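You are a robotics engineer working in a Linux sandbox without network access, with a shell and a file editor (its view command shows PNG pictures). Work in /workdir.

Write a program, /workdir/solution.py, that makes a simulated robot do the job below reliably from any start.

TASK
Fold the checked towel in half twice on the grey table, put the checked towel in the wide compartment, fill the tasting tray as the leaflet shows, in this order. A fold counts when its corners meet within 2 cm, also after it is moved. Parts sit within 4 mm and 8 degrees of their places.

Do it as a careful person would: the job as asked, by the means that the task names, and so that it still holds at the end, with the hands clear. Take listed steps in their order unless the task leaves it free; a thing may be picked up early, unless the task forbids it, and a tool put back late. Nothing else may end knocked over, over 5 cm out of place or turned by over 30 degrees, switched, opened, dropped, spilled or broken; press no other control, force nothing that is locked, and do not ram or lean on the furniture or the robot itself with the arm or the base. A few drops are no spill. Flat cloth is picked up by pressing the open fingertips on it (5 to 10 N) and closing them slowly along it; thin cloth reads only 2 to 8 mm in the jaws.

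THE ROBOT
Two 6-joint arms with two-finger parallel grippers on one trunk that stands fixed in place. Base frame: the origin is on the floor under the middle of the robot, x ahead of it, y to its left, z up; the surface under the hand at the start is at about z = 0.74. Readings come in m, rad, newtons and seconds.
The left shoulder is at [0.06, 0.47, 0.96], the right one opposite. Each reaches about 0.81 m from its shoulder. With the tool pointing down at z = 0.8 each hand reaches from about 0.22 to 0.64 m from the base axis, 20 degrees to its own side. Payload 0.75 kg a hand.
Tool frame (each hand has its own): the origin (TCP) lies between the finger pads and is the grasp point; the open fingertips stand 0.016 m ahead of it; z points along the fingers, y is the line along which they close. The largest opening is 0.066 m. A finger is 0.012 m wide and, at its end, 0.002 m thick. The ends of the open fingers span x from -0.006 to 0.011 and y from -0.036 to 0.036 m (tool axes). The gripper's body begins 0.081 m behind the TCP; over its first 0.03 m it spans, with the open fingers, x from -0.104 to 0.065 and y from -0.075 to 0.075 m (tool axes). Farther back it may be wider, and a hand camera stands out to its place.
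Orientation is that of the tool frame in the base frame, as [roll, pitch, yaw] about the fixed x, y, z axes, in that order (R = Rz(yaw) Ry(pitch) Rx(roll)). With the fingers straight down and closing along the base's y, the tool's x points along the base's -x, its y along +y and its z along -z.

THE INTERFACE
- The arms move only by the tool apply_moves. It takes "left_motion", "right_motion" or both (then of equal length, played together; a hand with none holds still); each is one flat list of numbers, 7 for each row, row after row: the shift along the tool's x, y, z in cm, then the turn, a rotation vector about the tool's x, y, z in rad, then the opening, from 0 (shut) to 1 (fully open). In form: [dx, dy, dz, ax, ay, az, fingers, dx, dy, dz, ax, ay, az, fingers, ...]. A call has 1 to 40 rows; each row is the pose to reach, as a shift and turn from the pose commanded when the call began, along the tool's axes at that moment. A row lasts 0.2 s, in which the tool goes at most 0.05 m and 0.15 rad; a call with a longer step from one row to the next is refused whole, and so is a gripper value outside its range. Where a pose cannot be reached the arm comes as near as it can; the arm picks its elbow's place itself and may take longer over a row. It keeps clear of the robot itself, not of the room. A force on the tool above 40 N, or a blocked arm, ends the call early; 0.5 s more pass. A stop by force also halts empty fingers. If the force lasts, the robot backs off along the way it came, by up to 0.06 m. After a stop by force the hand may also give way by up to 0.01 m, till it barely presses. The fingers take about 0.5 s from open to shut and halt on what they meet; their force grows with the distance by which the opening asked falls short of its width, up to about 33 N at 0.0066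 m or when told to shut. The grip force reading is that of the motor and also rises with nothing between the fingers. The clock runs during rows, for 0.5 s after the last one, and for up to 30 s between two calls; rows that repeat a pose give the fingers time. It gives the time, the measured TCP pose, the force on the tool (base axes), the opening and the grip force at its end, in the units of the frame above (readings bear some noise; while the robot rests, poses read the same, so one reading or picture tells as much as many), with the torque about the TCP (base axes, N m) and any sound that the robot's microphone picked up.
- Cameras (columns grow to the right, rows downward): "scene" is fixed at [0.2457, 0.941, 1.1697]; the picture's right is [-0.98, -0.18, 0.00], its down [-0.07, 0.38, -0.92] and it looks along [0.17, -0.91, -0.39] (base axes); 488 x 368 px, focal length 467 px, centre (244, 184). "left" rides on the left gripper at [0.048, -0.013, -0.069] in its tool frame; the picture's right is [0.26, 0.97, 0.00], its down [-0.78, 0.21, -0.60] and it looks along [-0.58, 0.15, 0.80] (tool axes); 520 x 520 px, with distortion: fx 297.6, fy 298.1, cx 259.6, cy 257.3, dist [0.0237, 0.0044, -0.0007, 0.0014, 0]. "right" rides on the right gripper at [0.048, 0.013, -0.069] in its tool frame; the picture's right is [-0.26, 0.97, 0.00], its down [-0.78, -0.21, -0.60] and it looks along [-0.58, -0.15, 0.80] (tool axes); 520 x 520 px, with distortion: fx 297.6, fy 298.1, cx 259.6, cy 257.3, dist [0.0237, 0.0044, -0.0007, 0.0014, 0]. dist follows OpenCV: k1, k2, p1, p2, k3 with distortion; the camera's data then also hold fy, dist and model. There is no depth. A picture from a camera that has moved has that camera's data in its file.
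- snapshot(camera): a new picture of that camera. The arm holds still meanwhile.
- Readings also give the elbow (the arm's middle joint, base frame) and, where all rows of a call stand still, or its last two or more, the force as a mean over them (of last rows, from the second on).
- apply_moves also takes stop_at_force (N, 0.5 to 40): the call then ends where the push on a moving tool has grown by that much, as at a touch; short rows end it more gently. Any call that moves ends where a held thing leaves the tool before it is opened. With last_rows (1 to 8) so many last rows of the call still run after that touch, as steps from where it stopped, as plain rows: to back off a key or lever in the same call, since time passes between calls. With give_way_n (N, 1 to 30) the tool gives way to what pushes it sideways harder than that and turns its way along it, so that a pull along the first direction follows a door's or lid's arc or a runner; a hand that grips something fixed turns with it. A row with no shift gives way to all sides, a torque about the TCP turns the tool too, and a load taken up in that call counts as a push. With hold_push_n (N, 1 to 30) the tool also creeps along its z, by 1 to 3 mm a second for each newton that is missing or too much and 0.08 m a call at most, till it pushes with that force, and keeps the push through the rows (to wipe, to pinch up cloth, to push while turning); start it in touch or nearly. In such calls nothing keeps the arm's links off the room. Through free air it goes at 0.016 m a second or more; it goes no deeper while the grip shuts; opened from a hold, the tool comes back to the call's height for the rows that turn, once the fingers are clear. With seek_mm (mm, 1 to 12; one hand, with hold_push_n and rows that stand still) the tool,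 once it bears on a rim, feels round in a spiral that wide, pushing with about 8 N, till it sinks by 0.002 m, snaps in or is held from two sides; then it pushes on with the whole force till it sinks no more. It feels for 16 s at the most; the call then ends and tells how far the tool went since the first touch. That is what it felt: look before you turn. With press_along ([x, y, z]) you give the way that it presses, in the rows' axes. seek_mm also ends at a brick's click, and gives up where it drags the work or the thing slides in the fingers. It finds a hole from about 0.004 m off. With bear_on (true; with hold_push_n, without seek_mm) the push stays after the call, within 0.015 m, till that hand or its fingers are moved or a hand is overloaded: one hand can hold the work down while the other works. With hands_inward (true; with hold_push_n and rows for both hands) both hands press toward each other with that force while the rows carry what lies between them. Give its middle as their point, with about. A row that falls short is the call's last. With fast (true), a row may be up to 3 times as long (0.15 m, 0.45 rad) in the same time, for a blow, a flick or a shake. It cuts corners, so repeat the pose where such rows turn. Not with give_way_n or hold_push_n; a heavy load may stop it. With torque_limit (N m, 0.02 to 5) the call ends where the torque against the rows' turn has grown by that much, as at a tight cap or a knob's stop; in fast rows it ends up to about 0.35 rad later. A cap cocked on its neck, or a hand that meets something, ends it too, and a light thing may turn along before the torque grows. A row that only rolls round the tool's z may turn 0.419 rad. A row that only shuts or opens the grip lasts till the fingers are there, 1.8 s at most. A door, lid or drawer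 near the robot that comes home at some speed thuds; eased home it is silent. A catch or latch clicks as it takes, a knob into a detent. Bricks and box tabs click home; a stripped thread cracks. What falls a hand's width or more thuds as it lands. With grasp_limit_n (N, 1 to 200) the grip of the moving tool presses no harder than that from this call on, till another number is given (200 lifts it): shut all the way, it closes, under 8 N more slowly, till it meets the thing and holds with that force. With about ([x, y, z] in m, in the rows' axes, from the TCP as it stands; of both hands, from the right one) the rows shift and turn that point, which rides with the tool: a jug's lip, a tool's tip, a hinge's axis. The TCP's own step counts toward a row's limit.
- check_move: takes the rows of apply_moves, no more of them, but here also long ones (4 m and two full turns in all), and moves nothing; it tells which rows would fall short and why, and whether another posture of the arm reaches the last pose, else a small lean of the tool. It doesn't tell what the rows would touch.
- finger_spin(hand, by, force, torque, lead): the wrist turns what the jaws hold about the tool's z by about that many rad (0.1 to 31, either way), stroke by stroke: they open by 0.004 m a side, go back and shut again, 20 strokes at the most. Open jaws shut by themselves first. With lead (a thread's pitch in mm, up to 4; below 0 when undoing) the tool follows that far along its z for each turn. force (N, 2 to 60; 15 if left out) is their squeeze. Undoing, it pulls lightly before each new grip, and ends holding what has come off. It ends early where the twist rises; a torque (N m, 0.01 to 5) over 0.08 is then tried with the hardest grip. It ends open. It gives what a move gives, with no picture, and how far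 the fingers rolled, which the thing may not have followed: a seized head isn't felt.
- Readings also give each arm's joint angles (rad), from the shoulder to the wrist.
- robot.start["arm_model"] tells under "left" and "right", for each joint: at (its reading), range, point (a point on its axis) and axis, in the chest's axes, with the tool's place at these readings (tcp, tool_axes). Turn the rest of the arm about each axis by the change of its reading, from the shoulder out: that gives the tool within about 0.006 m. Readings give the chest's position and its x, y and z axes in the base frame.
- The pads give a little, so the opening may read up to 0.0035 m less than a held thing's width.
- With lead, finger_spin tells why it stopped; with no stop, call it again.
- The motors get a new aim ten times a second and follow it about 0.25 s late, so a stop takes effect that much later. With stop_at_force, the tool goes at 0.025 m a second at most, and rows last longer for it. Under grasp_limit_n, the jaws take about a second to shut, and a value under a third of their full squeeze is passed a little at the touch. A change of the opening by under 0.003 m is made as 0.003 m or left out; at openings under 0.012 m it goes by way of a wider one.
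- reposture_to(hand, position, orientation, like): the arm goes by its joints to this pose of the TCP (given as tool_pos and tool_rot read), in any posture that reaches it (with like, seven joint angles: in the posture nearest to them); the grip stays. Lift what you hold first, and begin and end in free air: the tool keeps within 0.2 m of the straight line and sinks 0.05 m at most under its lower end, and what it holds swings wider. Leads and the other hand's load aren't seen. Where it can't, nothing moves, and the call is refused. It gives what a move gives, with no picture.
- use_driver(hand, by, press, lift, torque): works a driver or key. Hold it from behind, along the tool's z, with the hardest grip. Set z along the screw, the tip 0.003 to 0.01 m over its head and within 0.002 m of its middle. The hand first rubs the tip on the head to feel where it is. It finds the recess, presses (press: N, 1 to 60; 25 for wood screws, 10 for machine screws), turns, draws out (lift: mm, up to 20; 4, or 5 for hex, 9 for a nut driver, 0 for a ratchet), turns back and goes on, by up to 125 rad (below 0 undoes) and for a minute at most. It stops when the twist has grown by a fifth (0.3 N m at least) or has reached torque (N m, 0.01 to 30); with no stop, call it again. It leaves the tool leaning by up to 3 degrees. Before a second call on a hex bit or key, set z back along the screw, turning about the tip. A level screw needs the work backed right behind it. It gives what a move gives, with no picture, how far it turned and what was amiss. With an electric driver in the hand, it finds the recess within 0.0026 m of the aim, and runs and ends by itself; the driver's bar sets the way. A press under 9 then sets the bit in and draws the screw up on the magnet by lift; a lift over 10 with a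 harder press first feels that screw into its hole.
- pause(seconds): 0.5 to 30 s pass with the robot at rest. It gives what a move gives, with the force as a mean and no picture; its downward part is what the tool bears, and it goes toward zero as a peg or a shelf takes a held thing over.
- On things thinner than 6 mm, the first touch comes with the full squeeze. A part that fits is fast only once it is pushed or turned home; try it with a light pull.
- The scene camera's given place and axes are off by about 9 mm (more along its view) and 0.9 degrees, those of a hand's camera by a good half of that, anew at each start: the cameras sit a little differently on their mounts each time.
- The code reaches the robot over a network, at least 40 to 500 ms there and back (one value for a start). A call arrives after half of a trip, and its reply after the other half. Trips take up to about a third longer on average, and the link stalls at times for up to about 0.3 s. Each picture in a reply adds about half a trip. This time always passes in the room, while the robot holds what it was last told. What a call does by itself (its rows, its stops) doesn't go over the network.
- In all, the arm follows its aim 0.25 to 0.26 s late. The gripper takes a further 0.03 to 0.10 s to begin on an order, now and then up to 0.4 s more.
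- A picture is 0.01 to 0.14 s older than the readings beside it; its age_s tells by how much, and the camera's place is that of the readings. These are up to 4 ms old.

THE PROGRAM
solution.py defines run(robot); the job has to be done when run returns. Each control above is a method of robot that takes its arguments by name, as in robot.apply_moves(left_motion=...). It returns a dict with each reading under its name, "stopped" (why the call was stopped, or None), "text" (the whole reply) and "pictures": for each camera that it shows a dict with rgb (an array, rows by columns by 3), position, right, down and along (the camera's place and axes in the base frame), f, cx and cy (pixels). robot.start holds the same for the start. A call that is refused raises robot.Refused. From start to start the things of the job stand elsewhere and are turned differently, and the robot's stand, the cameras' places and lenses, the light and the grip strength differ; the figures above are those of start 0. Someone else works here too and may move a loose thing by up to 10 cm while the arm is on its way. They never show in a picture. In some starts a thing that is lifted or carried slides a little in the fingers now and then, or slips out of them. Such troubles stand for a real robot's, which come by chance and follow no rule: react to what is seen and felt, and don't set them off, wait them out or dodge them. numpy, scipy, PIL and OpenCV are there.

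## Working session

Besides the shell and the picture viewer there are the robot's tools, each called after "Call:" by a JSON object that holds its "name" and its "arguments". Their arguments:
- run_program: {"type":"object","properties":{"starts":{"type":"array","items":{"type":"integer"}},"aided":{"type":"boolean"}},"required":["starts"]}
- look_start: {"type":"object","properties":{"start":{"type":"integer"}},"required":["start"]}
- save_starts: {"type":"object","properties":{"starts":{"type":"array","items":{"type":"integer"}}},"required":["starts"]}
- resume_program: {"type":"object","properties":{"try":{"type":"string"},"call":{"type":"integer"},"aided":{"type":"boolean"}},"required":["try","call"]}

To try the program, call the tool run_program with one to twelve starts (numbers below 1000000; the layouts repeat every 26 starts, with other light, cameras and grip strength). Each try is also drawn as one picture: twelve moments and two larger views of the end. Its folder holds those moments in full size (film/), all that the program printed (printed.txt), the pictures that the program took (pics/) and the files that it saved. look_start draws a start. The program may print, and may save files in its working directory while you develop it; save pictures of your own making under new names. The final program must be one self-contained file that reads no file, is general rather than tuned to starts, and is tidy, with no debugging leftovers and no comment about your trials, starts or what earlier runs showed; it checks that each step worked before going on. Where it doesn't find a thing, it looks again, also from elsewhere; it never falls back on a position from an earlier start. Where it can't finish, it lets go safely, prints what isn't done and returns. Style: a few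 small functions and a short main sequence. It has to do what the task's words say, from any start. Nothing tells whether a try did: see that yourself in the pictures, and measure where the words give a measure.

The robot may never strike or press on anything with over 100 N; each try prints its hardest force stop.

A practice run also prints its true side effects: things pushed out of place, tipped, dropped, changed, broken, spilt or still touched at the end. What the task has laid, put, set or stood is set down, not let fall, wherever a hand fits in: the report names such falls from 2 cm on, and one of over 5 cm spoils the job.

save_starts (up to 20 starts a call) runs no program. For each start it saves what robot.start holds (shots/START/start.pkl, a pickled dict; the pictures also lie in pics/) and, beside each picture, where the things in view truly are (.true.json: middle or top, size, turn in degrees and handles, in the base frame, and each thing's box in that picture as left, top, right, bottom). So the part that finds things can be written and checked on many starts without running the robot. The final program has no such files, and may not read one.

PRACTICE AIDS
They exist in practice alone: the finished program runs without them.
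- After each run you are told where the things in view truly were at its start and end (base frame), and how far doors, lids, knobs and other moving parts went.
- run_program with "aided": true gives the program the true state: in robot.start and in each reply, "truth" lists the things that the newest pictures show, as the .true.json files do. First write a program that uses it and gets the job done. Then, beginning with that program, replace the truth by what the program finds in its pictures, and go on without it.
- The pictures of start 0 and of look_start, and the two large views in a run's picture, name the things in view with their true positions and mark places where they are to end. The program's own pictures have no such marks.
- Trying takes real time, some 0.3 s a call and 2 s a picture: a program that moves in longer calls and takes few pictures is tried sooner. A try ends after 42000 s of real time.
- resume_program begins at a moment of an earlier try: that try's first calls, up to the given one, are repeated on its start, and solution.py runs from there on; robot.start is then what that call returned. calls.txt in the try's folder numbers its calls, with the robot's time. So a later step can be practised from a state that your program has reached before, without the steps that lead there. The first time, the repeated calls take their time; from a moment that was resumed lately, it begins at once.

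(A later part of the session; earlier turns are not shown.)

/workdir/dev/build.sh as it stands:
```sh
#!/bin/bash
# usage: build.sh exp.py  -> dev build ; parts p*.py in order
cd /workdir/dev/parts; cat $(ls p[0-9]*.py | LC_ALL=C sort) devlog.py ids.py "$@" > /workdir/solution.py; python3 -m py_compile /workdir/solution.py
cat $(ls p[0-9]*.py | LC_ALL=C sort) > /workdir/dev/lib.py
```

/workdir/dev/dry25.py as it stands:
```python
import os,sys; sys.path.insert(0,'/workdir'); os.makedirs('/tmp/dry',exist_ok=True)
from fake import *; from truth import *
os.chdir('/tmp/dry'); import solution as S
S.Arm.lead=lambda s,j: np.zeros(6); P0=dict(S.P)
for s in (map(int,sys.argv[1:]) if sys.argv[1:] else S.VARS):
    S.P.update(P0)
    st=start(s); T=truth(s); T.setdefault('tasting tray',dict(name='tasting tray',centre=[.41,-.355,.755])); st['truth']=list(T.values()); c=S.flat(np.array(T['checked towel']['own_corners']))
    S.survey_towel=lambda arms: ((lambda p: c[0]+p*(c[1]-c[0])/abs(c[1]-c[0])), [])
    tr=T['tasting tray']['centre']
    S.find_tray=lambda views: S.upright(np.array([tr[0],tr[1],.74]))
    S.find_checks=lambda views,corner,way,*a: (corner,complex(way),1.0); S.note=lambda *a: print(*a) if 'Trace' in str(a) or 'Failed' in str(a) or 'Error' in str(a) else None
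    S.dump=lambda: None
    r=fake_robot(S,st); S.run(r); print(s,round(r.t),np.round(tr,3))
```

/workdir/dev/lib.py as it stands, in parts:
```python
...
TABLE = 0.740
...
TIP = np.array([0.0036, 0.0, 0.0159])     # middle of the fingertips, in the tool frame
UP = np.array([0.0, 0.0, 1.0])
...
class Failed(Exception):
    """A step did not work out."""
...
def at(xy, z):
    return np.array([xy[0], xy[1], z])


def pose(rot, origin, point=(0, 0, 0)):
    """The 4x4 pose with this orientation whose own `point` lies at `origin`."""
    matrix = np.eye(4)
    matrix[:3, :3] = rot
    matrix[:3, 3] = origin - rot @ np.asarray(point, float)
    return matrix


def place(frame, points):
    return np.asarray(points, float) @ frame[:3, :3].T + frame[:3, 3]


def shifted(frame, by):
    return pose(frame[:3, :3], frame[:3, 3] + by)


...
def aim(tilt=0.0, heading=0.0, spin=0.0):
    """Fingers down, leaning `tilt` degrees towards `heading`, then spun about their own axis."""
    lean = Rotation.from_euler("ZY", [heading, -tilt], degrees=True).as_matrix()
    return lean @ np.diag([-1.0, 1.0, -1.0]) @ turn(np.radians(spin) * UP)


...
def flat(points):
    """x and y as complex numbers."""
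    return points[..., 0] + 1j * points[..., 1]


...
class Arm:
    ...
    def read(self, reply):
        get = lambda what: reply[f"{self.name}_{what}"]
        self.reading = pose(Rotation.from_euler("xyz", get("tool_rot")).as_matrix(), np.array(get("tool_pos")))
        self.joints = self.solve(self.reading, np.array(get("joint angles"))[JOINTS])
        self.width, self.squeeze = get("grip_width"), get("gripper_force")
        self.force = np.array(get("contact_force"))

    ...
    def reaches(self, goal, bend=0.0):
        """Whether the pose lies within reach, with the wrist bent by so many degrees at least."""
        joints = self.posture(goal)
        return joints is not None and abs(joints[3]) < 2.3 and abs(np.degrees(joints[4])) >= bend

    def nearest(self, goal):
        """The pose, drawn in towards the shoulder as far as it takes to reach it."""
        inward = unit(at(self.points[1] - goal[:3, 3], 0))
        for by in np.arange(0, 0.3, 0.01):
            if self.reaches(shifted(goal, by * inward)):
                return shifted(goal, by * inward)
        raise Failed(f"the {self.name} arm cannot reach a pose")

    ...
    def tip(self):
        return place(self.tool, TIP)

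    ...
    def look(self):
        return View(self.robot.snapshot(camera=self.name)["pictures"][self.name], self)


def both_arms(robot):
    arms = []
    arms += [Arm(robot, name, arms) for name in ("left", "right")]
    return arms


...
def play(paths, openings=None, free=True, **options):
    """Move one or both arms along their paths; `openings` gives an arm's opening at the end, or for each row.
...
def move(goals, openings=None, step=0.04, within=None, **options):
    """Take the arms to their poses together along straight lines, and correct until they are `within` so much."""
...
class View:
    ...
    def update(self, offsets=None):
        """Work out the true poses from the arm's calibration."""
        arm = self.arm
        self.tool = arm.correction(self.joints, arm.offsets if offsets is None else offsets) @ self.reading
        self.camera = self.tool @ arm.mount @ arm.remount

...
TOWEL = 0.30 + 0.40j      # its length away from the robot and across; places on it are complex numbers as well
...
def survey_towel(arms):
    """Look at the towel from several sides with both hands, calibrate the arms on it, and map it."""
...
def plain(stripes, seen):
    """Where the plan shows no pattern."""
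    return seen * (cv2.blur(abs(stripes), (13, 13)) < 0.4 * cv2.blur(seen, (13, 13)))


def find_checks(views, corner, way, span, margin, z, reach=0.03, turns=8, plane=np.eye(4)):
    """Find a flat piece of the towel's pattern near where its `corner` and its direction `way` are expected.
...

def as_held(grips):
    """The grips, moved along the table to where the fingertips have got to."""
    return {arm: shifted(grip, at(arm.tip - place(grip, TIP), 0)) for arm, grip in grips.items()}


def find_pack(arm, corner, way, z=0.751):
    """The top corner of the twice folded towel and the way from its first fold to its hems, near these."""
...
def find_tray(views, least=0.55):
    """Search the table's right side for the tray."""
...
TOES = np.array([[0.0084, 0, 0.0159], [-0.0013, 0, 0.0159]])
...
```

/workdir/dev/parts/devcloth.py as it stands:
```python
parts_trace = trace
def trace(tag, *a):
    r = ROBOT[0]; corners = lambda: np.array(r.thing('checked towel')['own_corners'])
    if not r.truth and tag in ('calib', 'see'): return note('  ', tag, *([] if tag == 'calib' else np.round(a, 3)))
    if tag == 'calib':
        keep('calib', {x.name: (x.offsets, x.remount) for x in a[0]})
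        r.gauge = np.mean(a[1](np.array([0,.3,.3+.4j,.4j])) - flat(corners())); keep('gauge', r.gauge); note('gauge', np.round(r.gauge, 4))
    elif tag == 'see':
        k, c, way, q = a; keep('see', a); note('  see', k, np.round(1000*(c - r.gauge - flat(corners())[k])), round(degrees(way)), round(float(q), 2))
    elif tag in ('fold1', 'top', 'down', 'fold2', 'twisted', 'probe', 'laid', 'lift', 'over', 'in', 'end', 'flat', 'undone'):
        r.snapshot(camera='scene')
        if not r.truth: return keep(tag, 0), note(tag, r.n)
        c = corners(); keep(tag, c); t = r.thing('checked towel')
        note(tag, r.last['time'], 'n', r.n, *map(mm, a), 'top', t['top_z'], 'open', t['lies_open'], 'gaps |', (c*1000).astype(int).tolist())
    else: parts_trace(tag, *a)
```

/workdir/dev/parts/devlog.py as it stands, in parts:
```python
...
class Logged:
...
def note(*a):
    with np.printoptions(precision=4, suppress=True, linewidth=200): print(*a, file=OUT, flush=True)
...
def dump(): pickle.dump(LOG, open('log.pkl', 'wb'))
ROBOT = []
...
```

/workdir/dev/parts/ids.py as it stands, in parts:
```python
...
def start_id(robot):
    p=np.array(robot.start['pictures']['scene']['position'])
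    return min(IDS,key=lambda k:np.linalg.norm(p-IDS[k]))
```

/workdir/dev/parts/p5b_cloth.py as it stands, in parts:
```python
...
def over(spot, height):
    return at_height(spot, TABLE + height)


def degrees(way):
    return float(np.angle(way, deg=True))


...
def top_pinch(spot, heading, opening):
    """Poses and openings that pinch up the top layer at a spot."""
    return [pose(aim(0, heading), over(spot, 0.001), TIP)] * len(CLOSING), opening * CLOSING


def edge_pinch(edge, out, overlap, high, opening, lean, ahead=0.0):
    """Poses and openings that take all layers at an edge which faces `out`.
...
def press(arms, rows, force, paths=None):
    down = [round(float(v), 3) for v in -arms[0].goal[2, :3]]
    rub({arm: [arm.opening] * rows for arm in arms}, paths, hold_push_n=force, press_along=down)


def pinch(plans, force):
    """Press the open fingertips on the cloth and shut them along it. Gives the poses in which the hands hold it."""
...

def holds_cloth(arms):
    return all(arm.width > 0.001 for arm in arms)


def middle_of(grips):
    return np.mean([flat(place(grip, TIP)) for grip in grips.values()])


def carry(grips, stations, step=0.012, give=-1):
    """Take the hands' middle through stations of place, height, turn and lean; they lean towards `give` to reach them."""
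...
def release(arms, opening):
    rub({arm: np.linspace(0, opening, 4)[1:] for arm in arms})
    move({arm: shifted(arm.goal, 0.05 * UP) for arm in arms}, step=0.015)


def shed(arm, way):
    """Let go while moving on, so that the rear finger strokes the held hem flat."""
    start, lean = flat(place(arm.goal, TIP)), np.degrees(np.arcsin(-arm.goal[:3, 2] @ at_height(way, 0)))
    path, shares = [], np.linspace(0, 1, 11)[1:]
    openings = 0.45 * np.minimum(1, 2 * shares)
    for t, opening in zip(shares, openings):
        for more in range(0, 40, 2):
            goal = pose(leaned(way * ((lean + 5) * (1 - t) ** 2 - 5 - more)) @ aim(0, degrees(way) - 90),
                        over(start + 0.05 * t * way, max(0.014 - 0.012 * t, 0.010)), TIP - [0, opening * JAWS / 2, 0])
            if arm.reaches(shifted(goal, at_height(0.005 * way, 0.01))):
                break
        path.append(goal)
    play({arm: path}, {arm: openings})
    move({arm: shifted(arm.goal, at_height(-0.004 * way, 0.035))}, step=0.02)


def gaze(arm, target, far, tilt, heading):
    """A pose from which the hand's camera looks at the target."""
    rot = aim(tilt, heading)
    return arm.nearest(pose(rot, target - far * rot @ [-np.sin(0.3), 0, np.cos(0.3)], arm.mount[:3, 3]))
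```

```bash
cd /workdir/dev
cat > parts/p5c_fold.py <<'E'


# ---------------------------------------------------------------- folding the towel

HALF = 0.147              # width of the towel when it is folded once
PACK = -0.072 - 0.097j    # middle of the twice folded towel, from its corners
INSET = 0.084             # how far from the hems the strip's end is taken
HANGING = np.array([[1, 0, 0], [0, 0, -1], [0, 1, 0.0]])      # the plane in which the lifted strip hangs
P = dict(overlap=.049, high=.0036, aim=.009, off=.018, stroke=.6, lift=.085, again=0)


def retried(step, arms, *arguments):
    """Do a step that finds and takes the towel; let go and start it afresh if it fails."""
    for spare in (2, 1, 0):
        try:
            return step(arms, *arguments, spare)
        except Failed as trouble:
            trace("AGAIN", str(trouble))
            if not spare:
                raise
            hands_off(arms)


def take_middle_line(arms, spare):
    """Find the towel and the tray, and lift the towel a little by both ends of its middle line."""
    sheet, views = survey_towel(arms)
    tray = find_tray([view for view in views if view.arm.side < 0])
    trace("calib", arms, sheet)
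    spots = sheet(TOWEL / 2 - 0.002 + np.array([0.175j, -0.177j]))
    yaw = degrees((spots[0] - spots[1]) / 1j)
    plans = {arm: top_pinch(spot, yaw - 90 * arm.side, 0.72) for arm, spot in zip(arms, spots)}
    move({arm: arm.nearest(shifted(path[0], 0.07 * UP)) for arm, (path, _) in plans.items()}, dict.fromkeys(arms, 0.72))
    grips = pinch(plans, 7)
    carry(grips, [(middle_of(grips), 0.05, 0, 0)])
    return grips, yaw, tray


def fold_once(grips, yaw, tray):
    """Lay the hanging towel down with the fold towards the robot. Gives the middle of the fold."""
    fold = tray.real - 0.135 + 1j * max(0, tray.imag + 0.391)
    carry(grips, [(fold + ahead, height, -yaw, 0) for ahead, height in ((0.225, 0.165), (0.195, 0.12), (0.11, 0.05), (0.012, 0.01))])
    release(grips, 0.35)
    trace("fold1")
    return fold


def take_end(arms, fold, meeting, spare):
    """Pinch both layers of the once folded towel at its right end, while the left hand watches the `meeting` place."""
    left, right = arms
    move({arm: arm.nearest(pose(aim(-10, -30 * arm.side), over(fold + 0.05 + 0.15j * arm.side, 0.16 + 0.02 * (2 - spare))))
          for arm in arms}, dict.fromkeys(arms, 1))
    corner, way, share = find_checks([arm.look() for arm in arms], fold + HALF - 0.2j, 1, (0, -0.145 + 0.15j), -0.043 + 0.007j, 0.746)
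    trace("see", 1, corner, way, share)
    if share < 0.6:
        raise Failed("the towel does not lie flat after the first fold")
    end = corner - INSET * way
    plan = edge_pinch(end, -1j * way, P['overlap'], P['high'], 1.0, 15)
    move({right: shifted(plan[0][0], 0.04 * UP), left: gaze(left, over(end.real + 0.015 + meeting - 0.07j, 0.035), 0.28, 35, -80)})
    grips = as_held(pinch({right: plan}, 5))
    if right.width < (0.003 if spare else 0.001) or P['again'] and spare == 2:
        raise Failed("the fingers missed a layer of the towel")
    return grips, -degrees(way)


def fold_again(arms, grips, yaw, meeting):
    """Take the strip's right end over to its left end. Gives the place of the corners, and the way from fold to hems."""
    (left, right), start = arms, middle_of(grips)
    line = start.real + meeting
    carry(grips, [(start + 0.01j, 0.06, yaw, 0), (start - 0.02j, 0.19, yaw, 0), (line - 0.26j, 0.19, yaw, 0),
                  (line - 0.2j, 0.17, yaw, 15j)], 0.02)
    view = left.look()
    trace("top")
    corner, way, share = find_checks([view], line + INSET, 1, (0, -0.145 - 0.13j), -0.043 - 0.043j, 0.746, 0.04)
    trace("see", 2, corner, way, share)
    held, slant, share = find_checks([view], INSET + 0.04j, 1, (0.04 - INSET - 0.045j, -0.04 - INSET - 0.1j), -0.043 - 0.007j,
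                                     0, 0.024, 6, pose(HANGING, right.tip))
    trace("hang", np.array([held.real, held.imag]), degrees(slant), float(share))
    held = held - INSET * (slant - 1) if share > 0.6 else INSET + 0.036j
    held -= 0.05j * (held.imag > 0.054)
    move({left: shifted(left.goal, np.array([0, 0.07, 0.02]))})
    goal, yaw = corner + (P['aim'] - P['off'] * 1j - held) * way, yaw + degrees(way)
    carry(grips, [(goal - 0.085j * way, 0.095, yaw, 20j), (goal - 0.026j * way, 0.04, yaw, 20j)], give=-1j)
    carry(grips, [(goal, 0.014, yaw, 20j)], give=-1j)
    left.look()
    trace("down", right.tip - over(goal, .014))
    shed(right, 1j * way)
    return corner, way


def find_pack(arm, corner, way, z=0.751):
    """The top corner of the twice folded towel and the way from its first fold to its hems, near these; and how flat it is."""
    views = []
    for aside in (-0.01 - 0.015j, -0.035 + 0.035j):
        move({arm: arm.nearest(pose(aim(-12, 0), over(corner + way * PACK + aside, 0.16)))}, {arm: 1})
        views.append(arm.look())
    corner, way, share = find_checks(views, corner, way, (0, -0.145 - 0.18j), -0.007 - 0.007j, z, 0.07, 18)
    trace("see", 0, corner, way, share)
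    if share < 0.2:
        raise Failed("the folded towel is not where it was laid")
    return corner, way, share


def smooth(arm, corner, way):
    """Stroke the upper half flat, from its fold to its end."""
    spot = lambda along: corner + way * (PACK.real + along * 1j)
    on = lambda tilt, along, height: pose(aim(tilt, degrees(way) + 90), over(spot(along), height), TOES[0])
    tilt = next((tilt for tilt in range(10, 46, 3) if arm.reaches(on(tilt, 0.03, 0.05))), 46)
    move({arm: on(tilt, -0.16, 0.04)}, {arm: 1})
    play({arm: arm.line(on(tilt, -0.15, 0.009), on(tilt, 0.01, 0.008), on(tilt, 0.022, 0.014), on(tilt, 0.02, 0.04), step=0.012)})


def turn_pack(arm, corner, way, goal):
    """Press on the folded towel and slide it round, until its first fold faces the tray."""
    start, by = corner + way * PACK, 90 - degrees(way)
    on = lambda tilt, t: pose(aim(tilt, by * t), over(start + (goal - start) * t + 0.02j * np.sin(np.pi * t), 0.007), TIP)
    tilt = next((tilt for tilt in range(0, 39, 3)
                 if all(arm.reaches(shifted(on(tilt, t), np.array([0, 0.01, 0.033]))) for t in (0, 0.5, 1))), 39)
    move({arm: shifted(on(tilt, 0), 0.04 * UP)}, {arm: 1})
    move({arm: on(tilt, 0)}, step=0.006, free=False)
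    press([arm], 4, 5)
    press([arm], 16, 5, {arm: [on(tilt, t) for t in np.linspace(0, 1, 17)[1:]]})
    move({arm: shifted(arm.tool, 0.04 * UP)}, step=0.015)


def take_pack(arms, middle, spare):
    """Take all four layers of the folded towel in the middle of its first fold, and lift that a little."""
    arm = arms[1]
    corner, way, _ = find_pack(arm, middle - 1j * PACK, 1j)
    trace("twisted")
    plan = edge_pinch(corner + way * (-HALF + 1j * PACK.imag), -way, 0.032, 0.005, 0.78, 22, 0.006)
    move({arm: arm.nearest(shifted(plan[0][0], 0.05 * UP))}, {arm: plan[1][0]})
    grips = as_held(pinch({arm: plan}, 4))
    carry(grips, [(middle_of(grips) + 0.012 * way, 0.035, 0, 0)], 0.015)
    arm.look()
    trace("lift", [arm.width])
    if spare and arm.width < 0.0025:
        carry(grips, [(middle_of(grips) - 0.01 * way, height, 0, 0) for height in (0.02, 0.01)], 0.015)
        raise Failed("the fingers missed a layer of the towel")
    return grips, 90 - degrees(way)


def stow(arm, grips, yaw, middle):
    """Draw the folded towel by its first fold into the wide compartment, whose middle is given."""
    carry(grips, [(middle_of(grips) - 0.02j, P['lift'], 0, 0), (middle + 0.02j, P['lift'], yaw, 0)], 0.015)
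    trace("over")
    carry(grips, [(middle - 0.03j, 0.06, yaw, 0), (middle - 0.07j, 0.03, yaw, 0), (middle - 0.07j, 0.022, yaw, 0)], 0.015)
    trace("in")
    release([arm], 0.45)
    corner, way, _ = find_pack(arm, middle - 1j * PACK, 1j, 0.759)
    trace("end")
    if abs(corner + way * PACK - middle) > 0.04:
        raise Failed("the towel does not lie within the wide compartment")


def put_away_towel(arms):
    """Fold the towel twice and put it in the tray. Gives the tray's pose."""
    left, right = arms
    grips, yaw, tray = retried(take_middle_line, arms)
    middle = flat(tray[:3, 3])
    fold, meeting = fold_once(grips, yaw, middle), 1j * max(middle.imag + 0.37, 0)
    corner, way, flatness = find_pack(right, *fold_again(arms, *retried(take_end, arms, fold, meeting), meeting))
    if flatness < P['stroke']:
        trace("shed")
        smooth(right, corner, way)
        corner, way, _ = find_pack(right, corner + 0.02j * way, way)
    trace("fold2")
    move({left: gaze(left, over(middle + 0.25j, 0.02), 0.36, 45, -80)})
    turn_pack(right, corner, way, middle + 0.288j)
    stow(right, *retried(take_pack, arms, middle + 0.288j), middle - 0.041j)
    return tray
E
python3 - <<'E'
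p='parts/p5b_cloth.py'; s=open(p).read()
s=s.replace('''def shed(arm, way):''','''def hands_off(arms):
    """Open the hands that are down at the table, and draw them up."""
    low = [arm for arm in arms if arm.tip[2] < TABLE + 0.07]
    if low:
        move({arm: shifted(arm.tool, (TABLE + 0.011 - arm.tip[2]) * UP) for arm in low}, step=0.008)
        release(low, 0.45)


def shed(arm, way):''')
s=s.replace('''def holds_cloth(arms):''','''def as_held(grips):
    """The grips, moved along the table to where the fingertips have got to."""
    return {arm: shifted(grip, at(arm.tip - place(grip, TIP), 0)) for arm, grip in grips.items()}


def holds_cloth(arms):''')
open(p,'w').write(s)
p='parts/devcloth.py'; s=open(p).read()
s=s.replace("'flat', 'undone'","'shed'")
open(p,'w').write(s)
E
cat > parts/exp26.py <<'E'
VARS = {7: {}, 8: dict(overlap=.046), 11: dict(again=1), 12: dict(stroke=9), 14: dict(overlap=.046, stroke=9), 15: {},
        16: dict(again=1), 18: dict(overlap=.046), 21: {}, 22: dict(stroke=9), 25: {}, 0: {}}
def run(robot):
    sid = start_id(robot); robot = Logged(robot); ROBOT[:] = [robot]
    P.update(VARS.get(sid, {})); note(sid, VARS.get(sid))
    try:
        put_away_towel(both_arms(robot))
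    except Exception as e:
        import traceback; note(traceback.format_exc()[-500:])
    finally:
        dump()
E
./build.sh devcloth.py exp26.py; cat fake.py; python3 dry25.py
```

```text
"""Dry run of solution.py against a kinematic fake (no pictures): catches typos and reach problems."""
import sys, numpy as np, pickle, importlib.util, os, copy
from scipy.spatial.transform import Rotation
def fake_robot(S, start):
    class Fake:
        class Refused(Exception): pass
        def __init__(s):
            s.start=start; s.arms={n:S.Arm(s,n,[]) for n in('left','right')}; s.state={k:v for k,v in start.items()}; s.t=0
        def apply_moves(s, **kw):
            for n,a in s.arms.items():
                rows=kw.get(n+'_motion')
                if rows is None: continue
                rows=np.array(rows).reshape(-1,7); assert len(rows)<=40
                base=a.forward(a.joints)[0]; prev=np.eye(4)
                for r in rows:
                    f=S.pose(S.turn(r[3:6]),r[:3]/100)
                    assert S.norm(f[:3,3]-prev[:3,3])<.05 and S.norm(S.angle_of(prev[:3,:3].T@f[:3,:3]))<.15, 'step'
                    prev=f; a.joints=a.solve(base@f,a.joints)
                T=a.forward(a.joints)[0]; j=np.zeros(7); j[S.JOINTS]=a.joints
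                s.state.update({n+'_tool_pos':T[:3,3],n+'_tool_rot':Rotation.from_matrix(T[:3,:3]).as_euler('xyz'),n+'_joint angles':j,n+'_grip_width':max(getattr(S,'W',.003),rows[-1,6]*.066)})
            s.t+=len(rows if rows is not None else np.array(kw['left_motion']).reshape(-1,7))*.2+.7
            return dict(s.state,stopped=None,time=s.t,text='')
        def snapshot(s,camera): return dict(pictures=start['pictures'])
    return Fake()
7 103 [ 0.41  -0.355  0.755]
8 103 [ 0.41  -0.355  0.755]
11 121 [ 0.41  -0.355  0.755]
12 116 [ 0.41  -0.355  0.755]
14 116 [ 0.46  -0.355  0.755]
15 102 [ 0.41  -0.355  0.755]
16 121 [ 0.41  -0.355  0.755]
18 102 [ 0.41  -0.355  0.755]
21 102 [ 0.46  -0.355  0.755]
22 116 [ 0.41  -0.355  0.755]
25 103 [ 0.51  -0.355  0.755]
0 103 [ 0.41  -0.355  0.755]
```

Call:
{"name": "run_program", "arguments": {"starts": [7,8,11,12,14,15,16,18,21,22,25,0], "aided": true}}

```text
start 7: the program ran to its end; ended at 161 s after 90 calls; force stops 0; side effects: none; picture: runs/026_start7/film.png
truly, at the start (base frame, m): checked towel middle [0.385, 0.02, 0.741], its own corners [[0.222, -0.181, 0.741], [0.523, -0.191, 0.741], [0.541, 0.211, 0.741], [0.24, 0.221, 0.742]], 100% lying open; grey table top [0.585, -0.05, 0.74], turned -90.0 degrees; wide compartment top [0.41, -0.396, 0.748], turned -90.0 degrees; honey pot middle [0.682, 0.295, 0.77], turned -131.0 degrees; honey dipper middle [0.577, 0.281, 0.803], turned -73.0 degrees; pot lid middle [0.525, 0.463, 0.753], turned 140.0 degrees; pale honey jar middle [0.265, 0.456, 0.765], turned -29.0 degrees; amber honey jar middle [0.281, 0.349, 0.765], turned -156.0 degrees; dark honey jar middle [0.52, 0.371, 0.765], turned 172.0 degrees; tasting tray middle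 [0.41, -0.355, 0.755], turned -90.0 degrees; tray leaflet middle [0.746, -0.07, 0.873], turned -106.0 degrees; folded teal t-shirt middle [0.44, 1.047, 0.771], turned -89.0 degrees; folded teal t-shirt middle [0.432, 1.05, 0.75], turned -91.0 degrees
truly, at the end (base frame, m): checked towel middle [0.411, -0.402, 0.755], its own corners [[0.321, -0.329, 0.753], [0.319, -0.326, 0.751], [0.323, -0.324, 0.751], [0.329, -0.318, 0.749]], 26% lying open; grey table top [0.585, -0.05, 0.74], turned -90.0 degrees; wide compartment top [0.41, -0.396, 0.748], turned -90.0 degrees; honey pot middle [0.682, 0.295, 0.77], turned -131.0 degrees; honey dipper middle [0.577, 0.281, 0.803], turned -73.0 degrees; pot lid middle [0.525, 0.463, 0.753], turned 140.0 degrees; pale honey jar middle [0.265, 0.456, 0.765], turned -29.0 degrees; amber honey jar middle [0.281, 0.349, 0.765], turned -156.0 degrees; dark honey jar middle [0.52, 0.371, 0.765], turned 172.0 degrees; tasting tray middle [0.41, -0.355, 0.755], turned -90.0 degrees; dipper stand middle [0.577, 0.281, 0.755], turned -73.0 degrees; tray leaflet middle [0.746, -0.07, 0.873], turned -106.0 degrees

start 8: the program ran to its end; ended at 130 s after 81 calls; force stops 0; side effects: none; picture: runs/026_start8/film.png
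truly, at the start (base frame, m): checked towel middle [0.38, 0.028, 0.741], its own corners [[0.225, -0.179, 0.741], [0.526, -0.177, 0.741], [0.529, 0.225, 0.741], [0.227, 0.223, 0.742]], 100% lying open; grey table top [0.585, -0.05, 0.74], turned -90.0 degrees; wide compartment top [0.41, -0.396, 0.748], turned -90.0 degrees; honey pot middle [0.63, 0.374, 0.77], turned 82.0 degrees; honey dipper middle [0.668, 0.259, 0.803], turned -72.0 degrees; pot lid middle [0.385, 0.382, 0.753], turned -141.0 degrees; pale honey jar middle [0.503, 0.323, 0.765], turned 35.0 degrees; amber honey jar middle [0.291, 0.337, 0.765], turned -97.0 degrees; dark honey jar middle [0.299, 0.424, 0.765], turned 160.0 degrees; tasting tray middle [0.41, -0.355, 0.755], turned -90.0 degrees; folded teal t-shirt middle [0.44, 1.047, 0.771], turned -89.0 degrees; folded teal t-shirt middle [0.432, 1.05, 0.75], turned -91.0 degrees
truly, at the end (base frame, m): checked towel middle [0.403, -0.408, 0.754], its own corners [[0.308, -0.335, 0.754], [0.307, -0.334, 0.752], [0.307, -0.338, 0.75], [0.316, -0.332, 0.749]], 26% lying open; grey table top [0.585, -0.05, 0.74], turned -90.0 degrees; wide compartment top [0.41, -0.396, 0.748], turned -90.0 degrees; honey pot middle [0.63, 0.374, 0.77], turned 82.0 degrees; pot lid middle [0.385, 0.382, 0.753], turned -141.0 degrees; pale honey jar middle [0.503, 0.323, 0.765], turned 35.0 degrees; amber honey jar middle [0.291, 0.337, 0.765], turned -97.0 degrees; dark honey jar middle [0.299, 0.424, 0.765], turned 160.0 degrees; tasting tray middle [0.41, -0.355, 0.755], turned -90.0 degrees

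start 11: the program ran to its end; ended at 194 s after 113 calls; force stops 0; side effects: none; picture: runs/026_start11/film.png
truly, at the start (base frame, m): checked towel middle [0.427, 0.018, 0.741], its own corners [[0.266, -0.185, 0.741], [0.568, -0.191, 0.741], [0.581, 0.211, 0.741], [0.28, 0.217, 0.742]], 100% lying open; grey table top [0.585, -0.05, 0.74], turned -90.0 degrees; wide compartment top [0.41, -0.396, 0.748], turned -90.0 degrees; honey pot middle [0.707, 0.265, 0.77], turned 35.0 degrees; honey dipper middle [0.589, 0.307, 0.803], turned -94.0 degrees; pot lid middle [0.451, 0.29, 0.753], turned -8.0 degrees; pale honey jar middle [0.381, 0.463, 0.765], turned -114.0 degrees; amber honey jar middle [0.36, 0.35, 0.765], turned 134.0 degrees; dark honey jar middle [0.257, 0.417, 0.765], turned 152.0 degrees; dipper stand middle [0.589, 0.307, 0.755], turned -94.0 degrees; tasting tray middle [0.41, -0.355, 0.755], turned -90.0 degrees; tray leaflet middle [0.73, -0.164, 0.873], turned -95.0 degrees
truly, at the end (base frame, m): checked towel middle [0.403, -0.408, 0.753], its own corners [[0.317, -0.335, 0.755], [0.318, -0.318, 0.751], [0.318, -0.327, 0.75], [0.321, -0.322, 0.749]], 27% lying open; grey table top [0.585, -0.05, 0.74], turned -90.0 degrees; wide compartment top [0.41, -0.396, 0.748], turned -90.0 degrees; honey pot middle [0.707, 0.265, 0.77], turned 35.0 degrees; honey dipper middle [0.589, 0.307, 0.803], turned -94.0 degrees; pot lid middle [0.451, 0.29, 0.753], turned -8.0 degrees; pale honey jar middle [0.381, 0.463, 0.765], turned -114.0 degrees; amber honey jar middle [0.36, 0.35, 0.765], turned 134.0 degrees; dark honey jar middle [0.257, 0.417, 0.765], turned 152.0 degrees; tasting tray middle [0.41, -0.355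, 0.755], turned -90.0 degrees; dipper stand middle [0.589, 0.307, 0.755], turned -94.0 degrees; tray leaflet middle [0.73, -0.164, 0.873], turned -95.0 degrees

start 12: the program ran to its end; ended at 140 s after 91 calls; force stops 0; side effects: none; picture: runs/026_start12/film.png
truly, at the start (base frame, m): checked towel middle [0.43, 0.017, 0.741], its own corners [[0.268, -0.185, 0.741], [0.569, -0.193, 0.741], [0.585, 0.209, 0.741], [0.284, 0.217, 0.742]], 100% lying open; grey table top [0.585, -0.05, 0.74], turned -90.0 degrees; wide compartment top [0.41, -0.396, 0.748], turned -90.0 degrees; honey pot middle [0.705, 0.286, 0.77], turned -153.0 degrees; honey dipper middle [0.655, 0.168, 0.803], turned -121.0 degrees; pot lid middle [0.473, 0.356, 0.753], turned 59.0 degrees; pale honey jar middle [0.351, 0.438, 0.765], turned 7.0 degrees; amber honey jar middle [0.562, 0.395, 0.765], turned -128.0 degrees; dark honey jar middle [0.337, 0.318, 0.765], turned -52.0 degrees; tasting tray middle [0.41, -0.355, 0.755], turned -90.0 degrees; dipper stand middle [0.655, 0.168, 0.755], turned -121.0 degrees
truly, at the end (base frame, m): checked towel middle [0.423, -0.405, 0.754], its own corners [[0.399, -0.353, 0.756], [0.343, -0.321, 0.751], [0.337, -0.324, 0.75], [0.343, -0.319, 0.749]], 25% lying open; grey table top [0.585, -0.05, 0.74], turned -90.0 degrees; wide compartment top [0.41, -0.396, 0.748], turned -90.0 degrees; honey pot middle [0.705, 0.286, 0.77], turned -153.0 degrees; honey dipper middle [0.655, 0.168, 0.803], turned -121.0 degrees; pot lid middle [0.473, 0.356, 0.753], turned 59.0 degrees; pale honey jar middle [0.351, 0.438, 0.765], turned 7.0 degrees; amber honey jar middle [0.562, 0.395, 0.765], turned -128.0 degrees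; dark honey jar middle [0.337, 0.318, 0.765], turned -52.0 degrees; tasting tray middle [0.41, -0.355, 0.755], turned -90.0 degrees; dipper stand middle [0.655, 0.168, 0.755], turned -121.0 degrees; tray leaflet middle [0.756, -0.189, 0.873], turned -91.0 degrees

start 14: the program ran to its end; ended at 172 s after 89 calls; force stops 0; side effects: none; picture: runs/026_start14/film.png
truly, at the start (base frame, m): checked towel middle [0.47, 0.031, 0.741], its own corners [[0.312, -0.174, 0.741], [0.613, -0.177, 0.741], [0.622, 0.226, 0.741], [0.32, 0.229, 0.742]], 100% lying open; grey table top [0.635, -0.05, 0.74], turned -90.0 degrees; wide compartment top [0.46, -0.396, 0.748], turned -90.0 degrees; honey pot middle [0.54, 0.411, 0.77], turned -63.0 degrees; honey dipper middle [0.665, 0.266, 0.803], turned -111.0 degrees; pot lid middle [0.509, 0.293, 0.753], turned -160.0 degrees; pale honey jar middle [0.422, 0.379, 0.765], turned 94.0 degrees; amber honey jar middle [0.396, 0.294, 0.765], turned 83.0 degrees; dark honey jar middle [0.737, 0.388, 0.765], turned -138.0 degrees; tasting tray middle [0.46, -0.355, 0.755], turned -90.0 degrees; folded teal t-shirt middle [0.49, 1.047, 0.771], turned -89.0 degrees; folded teal t-shirt middle [0.481, 1.05, 0.75], turned -91.0 degrees; tray leaflet middle [0.744, -0.178, 0.873], turned -88.0 degrees
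truly, at the end (base frame, m): checked towel middle [0.454, -0.415, 0.755], its own corners [[0.358, -0.347, 0.755], [0.357, -0.346, 0.751], [0.36, -0.339, 0.75], [0.369, -0.333, 0.749]], 26% lying open; grey table top [0.635, -0.05, 0.74], turned -90.0 degrees; wide compartment top [0.46, -0.396, 0.748], turned -90.0 degrees; honey pot middle [0.54, 0.411, 0.77], turned -63.0 degrees; pot lid middle [0.509, 0.293, 0.753], turned -160.0 degrees; pale honey jar middle [0.422, 0.379, 0.765], turned 94.0 degrees; amber honey jar middle [0.396, 0.294, 0.765], turned 83.0 degrees; tasting tray middle [0.46, -0.355, 0.755], turned -90.0 degrees; tray leaflet middle [0.744, -0.178, 0.873], turned -88.0 degrees

start 15: the program ran to its end; ended at 142 s after 83 calls; force stops 0; side effects: none; picture: runs/026_start15/film.png
truly, at the start (base frame, m): checked towel middle [0.42, 0.031, 0.741], its own corners [[0.262, -0.174, 0.741], [0.563, -0.177, 0.741], [0.572, 0.226, 0.741], [0.27, 0.229, 0.742]], 100% lying open; grey table top [0.585, -0.05, 0.74], turned -90.0 degrees; wide compartment top [0.41, -0.396, 0.748], turned -90.0 degrees; honey pot middle [0.497, 0.292, 0.77], turned 97.0 degrees; honey dipper middle [0.697, 0.149, 0.803], turned -92.0 degrees; pot lid middle [0.33, 0.325, 0.753], turned -164.0 degrees; pale honey jar middle [0.675, 0.376, 0.765], turned 8.0 degrees; amber honey jar middle [0.401, 0.475, 0.765], turned -90.0 degrees; dark honey jar middle [0.289, 0.435, 0.765], turned 162.0 degrees; dipper stand middle [0.697, 0.149, 0.755], turned -92.0 degrees; tasting tray middle [0.41, -0.355, 0.755], turned -90.0 degrees
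truly, at the end (base frame, m): checked towel middle [0.401, -0.405, 0.753], its own corners [[0.309, -0.333, 0.754], [0.308, -0.33, 0.752], [0.308, -0.332, 0.75], [0.315, -0.327, 0.749]], 25% lying open; grey table top [0.585, -0.05, 0.74], turned -90.0 degrees; wide compartment top [0.41, -0.396, 0.748], turned -90.0 degrees; honey pot middle [0.497, 0.292, 0.77], turned 97.0 degrees; pot lid middle [0.33, 0.325, 0.753], turned -164.0 degrees; pale honey jar middle [0.675, 0.376, 0.765], turned 8.0 degrees; amber honey jar middle [0.401, 0.475, 0.765], turned -90.0 degrees; dark honey jar middle [0.289, 0.435, 0.765], turned 162.0 degrees; tasting tray middle [0.41, -0.355, 0.755], turned -90.0 degrees; tray leaflet middle [0.739, -0.207, 0.873], turned -92.0 degrees

start 16: the program ran to its end; ended at 175 s after 97 calls; force stops 0; side effects: none; picture: runs/026_start16/film.png
truly, at the start (base frame, m): checked towel middle [0.42, 0.031, 0.741], its own corners [[0.262, -0.174, 0.741], [0.563, -0.177, 0.741], [0.572, 0.226, 0.741], [0.27, 0.229, 0.742]], 100% lying open; grey table top [0.585, -0.05, 0.74], turned -90.0 degrees; wide compartment top [0.41, -0.396, 0.748], turned -90.0 degrees; honey pot middle [0.335, 0.293, 0.77], turned -9.0 degrees; honey dipper middle [0.671, 0.173, 0.803], turned -52.0 degrees; pot lid middle [0.465, 0.32, 0.753], turned -61.0 degrees; pale honey jar middle [0.68, 0.457, 0.765], turned -27.0 degrees; amber honey jar middle [0.389, 0.493, 0.765], turned 122.0 degrees; dark honey jar middle [0.316, 0.402, 0.765], turned 35.0 degrees; dipper stand middle [0.671, 0.173, 0.755], turned -52.0 degrees; tasting tray middle [0.41, -0.355, 0.755], turned -90.0 degrees
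truly, at the end (base frame, m): checked towel middle [0.408, -0.413, 0.753], its own corners [[0.317, -0.337, 0.752], [0.32, -0.336, 0.751], [0.314, -0.338, 0.75], [0.323, -0.331, 0.749]], 26% lying open; grey table top [0.585, -0.05, 0.74], turned -90.0 degrees; wide compartment top [0.41, -0.396, 0.748], turned -90.0 degrees; honey pot middle [0.335, 0.293, 0.77], turned -9.0 degrees; honey dipper middle [0.671, 0.173, 0.803], turned -52.0 degrees; pale honey jar middle [0.68, 0.457, 0.765], turned -27.0 degrees; amber honey jar middle [0.389, 0.493, 0.765], turned 122.0 degrees; dark honey jar middle [0.316, 0.402, 0.765], turned 35.0 degrees; tasting tray middle [0.41, -0.355, 0.755], turned -90.0 degrees; dipper stand middle [0.671, 0.173, 0.755], turned -52.0 degrees; tray leaflet middle [0.746, -0.191, 0.873], turned -79.0 degrees

start 18: the program ran to its end; ended at 145 s after 82 calls; force stops 0; side effects: none; picture: runs/026_start18/film.png
truly, at the start (base frame, m): checked towel middle [0.445, 0.019, 0.741], its own corners [[0.281, -0.182, 0.741], [0.583, -0.192, 0.741], [0.602, 0.21, 0.741], [0.301, 0.221, 0.742]], 100% lying open; grey table top [0.585, -0.05, 0.74], turned -90.0 degrees; wide compartment top [0.41, -0.396, 0.748], turned -90.0 degrees; honey pot middle [0.296, 0.361, 0.77], turned -23.0 degrees; honey dipper middle [0.609, 0.303, 0.803], turned -108.0 degrees; pot lid middle [0.59, 0.459, 0.753], turned 155.0 degrees; pale honey jar middle [0.423, 0.276, 0.765], turned -40.0 degrees; amber honey jar middle [0.504, 0.294, 0.765], turned -130.0 degrees; dark honey jar middle [0.449, 0.38, 0.765], turned -4.0 degrees; dipper stand middle [0.609, 0.303, 0.755], turned -108.0 degrees; tasting tray middle [0.41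, -0.355, 0.755], turned -90.0 degrees; tray leaflet middle [0.739, -0.115, 0.873], turned -84.0 degrees
truly, at the end (base frame, m): checked towel middle [0.404, -0.405, 0.753], its own corners [[0.31, -0.335, 0.754], [0.306, -0.331, 0.752], [0.311, -0.336, 0.75], [0.318, -0.329, 0.749]], 26% lying open; grey table top [0.585, -0.05, 0.74], turned -90.0 degrees; wide compartment top [0.41, -0.396, 0.748], turned -90.0 degrees; honey pot middle [0.296, 0.361, 0.77], turned -23.0 degrees; pale honey jar middle [0.423, 0.276, 0.765], turned -40.0 degrees; amber honey jar middle [0.504, 0.294, 0.765], turned -130.0 degrees; dark honey jar middle [0.449, 0.38, 0.765], turned -4.0 degrees; tasting tray middle [0.41, -0.355, 0.755], turned -90.0 degrees; tray leaflet middle [0.739, -0.115, 0.873], turned -84.0 degrees

start 21: the program ran to its end; ended at 192 s after 89 calls; force stops 0; side effects: none; picture: runs/026_start21/film.png
truly, at the start (base frame, m): checked towel middle [0.488, 0.016, 0.741], its own corners [[0.332, -0.191, 0.741], [0.634, -0.19, 0.741], [0.637, 0.213, 0.741], [0.336, 0.212, 0.742]], 100% lying open; grey table top [0.635, -0.05, 0.74], turned -90.0 degrees; wide compartment top [0.46, -0.396, 0.748], turned -90.0 degrees; honey pot middle [0.498, 0.334, 0.77], turned -106.0 degrees; honey dipper middle [0.666, 0.155, 0.803], turned -90.0 degrees; pot lid middle [0.505, 0.437, 0.753], turned -142.0 degrees; pale honey jar middle [0.311, 0.408, 0.765], turned -96.0 degrees; amber honey jar middle [0.394, 0.298, 0.765], turned 17.0 degrees; dark honey jar middle [0.414, 0.485, 0.765], turned -13.0 degrees; tasting tray middle [0.46, -0.355, 0.755], turned -90.0 degrees; dipper stand middle [0.666, 0.155, 0.755],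 turned -90.0 degrees
truly, at the end (base frame, m): checked towel middle [0.457, -0.402, 0.754], its own corners [[0.382, -0.331, 0.755], [0.36, -0.332, 0.752], [0.361, -0.333, 0.751], [0.365, -0.326, 0.749]], 26% lying open; grey table top [0.635, -0.05, 0.74], turned -90.0 degrees; wide compartment top [0.46, -0.396, 0.748], turned -90.0 degrees; honey pot middle [0.498, 0.334, 0.77], turned -106.0 degrees; honey dipper middle [0.666, 0.155, 0.803], turned -90.0 degrees; pot lid middle [0.505, 0.437, 0.753], turned -142.0 degrees; pale honey jar middle [0.311, 0.408, 0.765], turned -96.0 degrees; amber honey jar middle [0.394, 0.298, 0.765], turned 17.0 degrees; dark honey jar middle [0.414, 0.485, 0.765], turned -13.0 degrees; tasting tray middle [0.46, -0.355, 0.755], turned -90.0 degrees; dipper stand middle [0.666, 0.155, 0.755], turned -90.0 degrees

start 22: the program ran to its end; ended at 177 s after 92 calls; force stops 1, the hardest at 40 N; side effects: none; picture: runs/026_start22/film.png
truly, at the start (base frame, m): checked towel middle [0.449, 0.027, 0.741], its own corners [[0.291, -0.178, 0.741], [0.593, -0.18, 0.741], [0.6, 0.222, 0.741], [0.299, 0.224, 0.742]], 100% lying open; grey table top [0.585, -0.05, 0.74], turned -90.0 degrees; wide compartment top [0.41, -0.396, 0.748], turned -90.0 degrees; honey pot middle [0.571, 0.44, 0.77], turned -158.0 degrees; honey dipper middle [0.546, 0.279, 0.803], turned -129.0 degrees; pot lid middle [0.343, 0.496, 0.753], turned -29.0 degrees; pale honey jar middle [0.446, 0.304, 0.765], turned 145.0 degrees; amber honey jar middle [0.28, 0.29, 0.765], turned -104.0 degrees; dark honey jar middle [0.463, 0.44, 0.765], turned 158.0 degrees; dipper stand middle [0.546, 0.279, 0.755], turned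 -129.0 degrees; tasting tray middle [0.41, -0.355, 0.755], turned -90.0 degrees; tray leaflet middle [0.743, -0.077, 0.873], turned -85.0 degrees
truly, at the end (base frame, m): checked towel middle [0.406, -0.407, 0.754], its own corners [[0.314, -0.343, 0.754], [0.314, -0.33, 0.752], [0.313, -0.33, 0.75], [0.321, -0.324, 0.749]], 26% lying open; grey table top [0.585, -0.05, 0.74], turned -90.0 degrees; wide compartment top [0.41, -0.397, 0.748], turned -90.0 degrees; pot lid middle [0.343, 0.496, 0.753], turned -29.0 degrees; pale honey jar middle [0.446, 0.304, 0.765], turned 145.0 degrees; amber honey jar middle [0.28, 0.29, 0.765], turned -104.0 degrees; dark honey jar middle [0.463, 0.44, 0.765], turned 158.0 degrees; tasting tray middle [0.41, -0.356, 0.755], turned -90.0 degrees; tray leaflet middle [0.743, -0.077, 0.873], turned -85.0 degrees

start 25: the program ran to its end; ended at 176 s after 88 calls; force stops 0; side effects: none; picture: runs/026_start25/film.png
truly, at the start (base frame, m): checked towel middle [0.487, 0.017, 0.741], its own corners [[0.325, -0.185, 0.741], [0.627, -0.193, 0.741], [0.642, 0.21, 0.741], [0.341, 0.217, 0.742]], 100% lying open; grey table top [0.685, -0.05, 0.74], turned -90.0 degrees; wide compartment top [0.51, -0.396, 0.748], turned -90.0 degrees; honey pot middle [0.547, 0.467, 0.77], turned -123.0 degrees; honey dipper middle [0.704, 0.311, 0.803], turned -97.0 degrees; pot lid middle [0.408, 0.492, 0.753], turned -160.0 degrees; pale honey jar middle [0.397, 0.319, 0.765], turned 118.0 degrees; amber honey jar middle [0.72, 0.419, 0.765], turned -68.0 degrees; dark honey jar middle [0.603, 0.321, 0.765], turned 67.0 degrees; tasting tray middle [0.51, -0.355, 0.755], turned -90.0 degrees
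truly, at the end (base frame, m): checked towel middle [0.506, -0.412, 0.755], its own corners [[0.441, -0.324, 0.754], [0.445, -0.322, 0.752], [0.436, -0.323, 0.751], [0.434, -0.313, 0.749]], 25% lying open; grey table top [0.685, -0.05, 0.74], turned -90.0 degrees; wide compartment top [0.51, -0.396, 0.748], turned -90.0 degrees; honey pot middle [0.547, 0.467, 0.77], turned -123.0 degrees; honey dipper middle [0.704, 0.311, 0.803], turned -97.0 degrees; pot lid middle [0.408, 0.492, 0.753], turned -160.0 degrees; pale honey jar middle [0.397, 0.319, 0.765], turned 118.0 degrees; amber honey jar middle [0.72, 0.419, 0.765], turned -68.0 degrees; dark honey jar middle [0.603, 0.321, 0.765], turned 67.0 degrees; tasting tray middle [0.51, -0.355, 0.755], turned -90.0 degrees; dipper stand middle [0.704, 0.311, 0.755], turned -97.0 degrees; tray leaflet middle [0.792, 0.024, 0.873], turned -89.0 degrees

start 0: the program ran to its end; ended at 139 s after 81 calls; force stops 0; side effects: none; picture: runs/026_start0/film.png
truly, at the start (base frame, m): checked towel middle [0.386, 0.019, 0.741], its own corners [[0.231, -0.188, 0.741], [0.532, -0.186, 0.741], [0.535, 0.216, 0.741], [0.233, 0.214, 0.742]], 100% lying open; grey table top [0.585, -0.05, 0.74], turned -90.0 degrees; wide compartment top [0.41, -0.396, 0.748], turned -90.0 degrees; honey pot middle [0.7, 0.238, 0.77], turned 88.0 degrees; honey dipper middle [0.509, 0.302, 0.803], turned -83.0 degrees; pot lid middle [0.434, 0.385, 0.753], turned 16.0 degrees; pale honey jar middle [0.325, 0.314, 0.765], turned 99.0 degrees; amber honey jar middle [0.415, 0.292, 0.765], turned 18.0 degrees; dark honey jar middle [0.494, 0.485, 0.765], turned 90.0 degrees; tasting tray middle [0.41, -0.355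, 0.755], turned -90.0 degrees; dipper stand middle [0.509, 0.302, 0.755], turned -83.0 degrees
truly, at the end (base frame, m): checked towel middle [0.405, -0.413, 0.755], its own corners [[0.306, -0.356, 0.754], [0.307, -0.339, 0.753], [0.309, -0.34, 0.75], [0.317, -0.335, 0.749]], 25% lying open; grey table top [0.585, -0.05, 0.74], turned -90.0 degrees; wide compartment top [0.41, -0.396, 0.748], turned -90.0 degrees; honey pot middle [0.7, 0.238, 0.77], turned 88.0 degrees; honey dipper middle [0.509, 0.302, 0.803], turned -83.0 degrees; pot lid middle [0.434, 0.385, 0.753], turned 16.0 degrees; pale honey jar middle [0.325, 0.314, 0.765], turned 99.0 degrees; amber honey jar middle [0.415, 0.292, 0.765], turned 18.0 degrees; dark honey jar middle [0.494, 0.485, 0.765], turned 90.0 degrees; tasting tray middle [0.41, -0.355, 0.755], turned -90.0 degrees; dipper stand middle [0.509, 0.302, 0.755], turned -83.0 degrees; tray leaflet middle [0.773, -0.062, 0.873], turned -103.0 degrees
```

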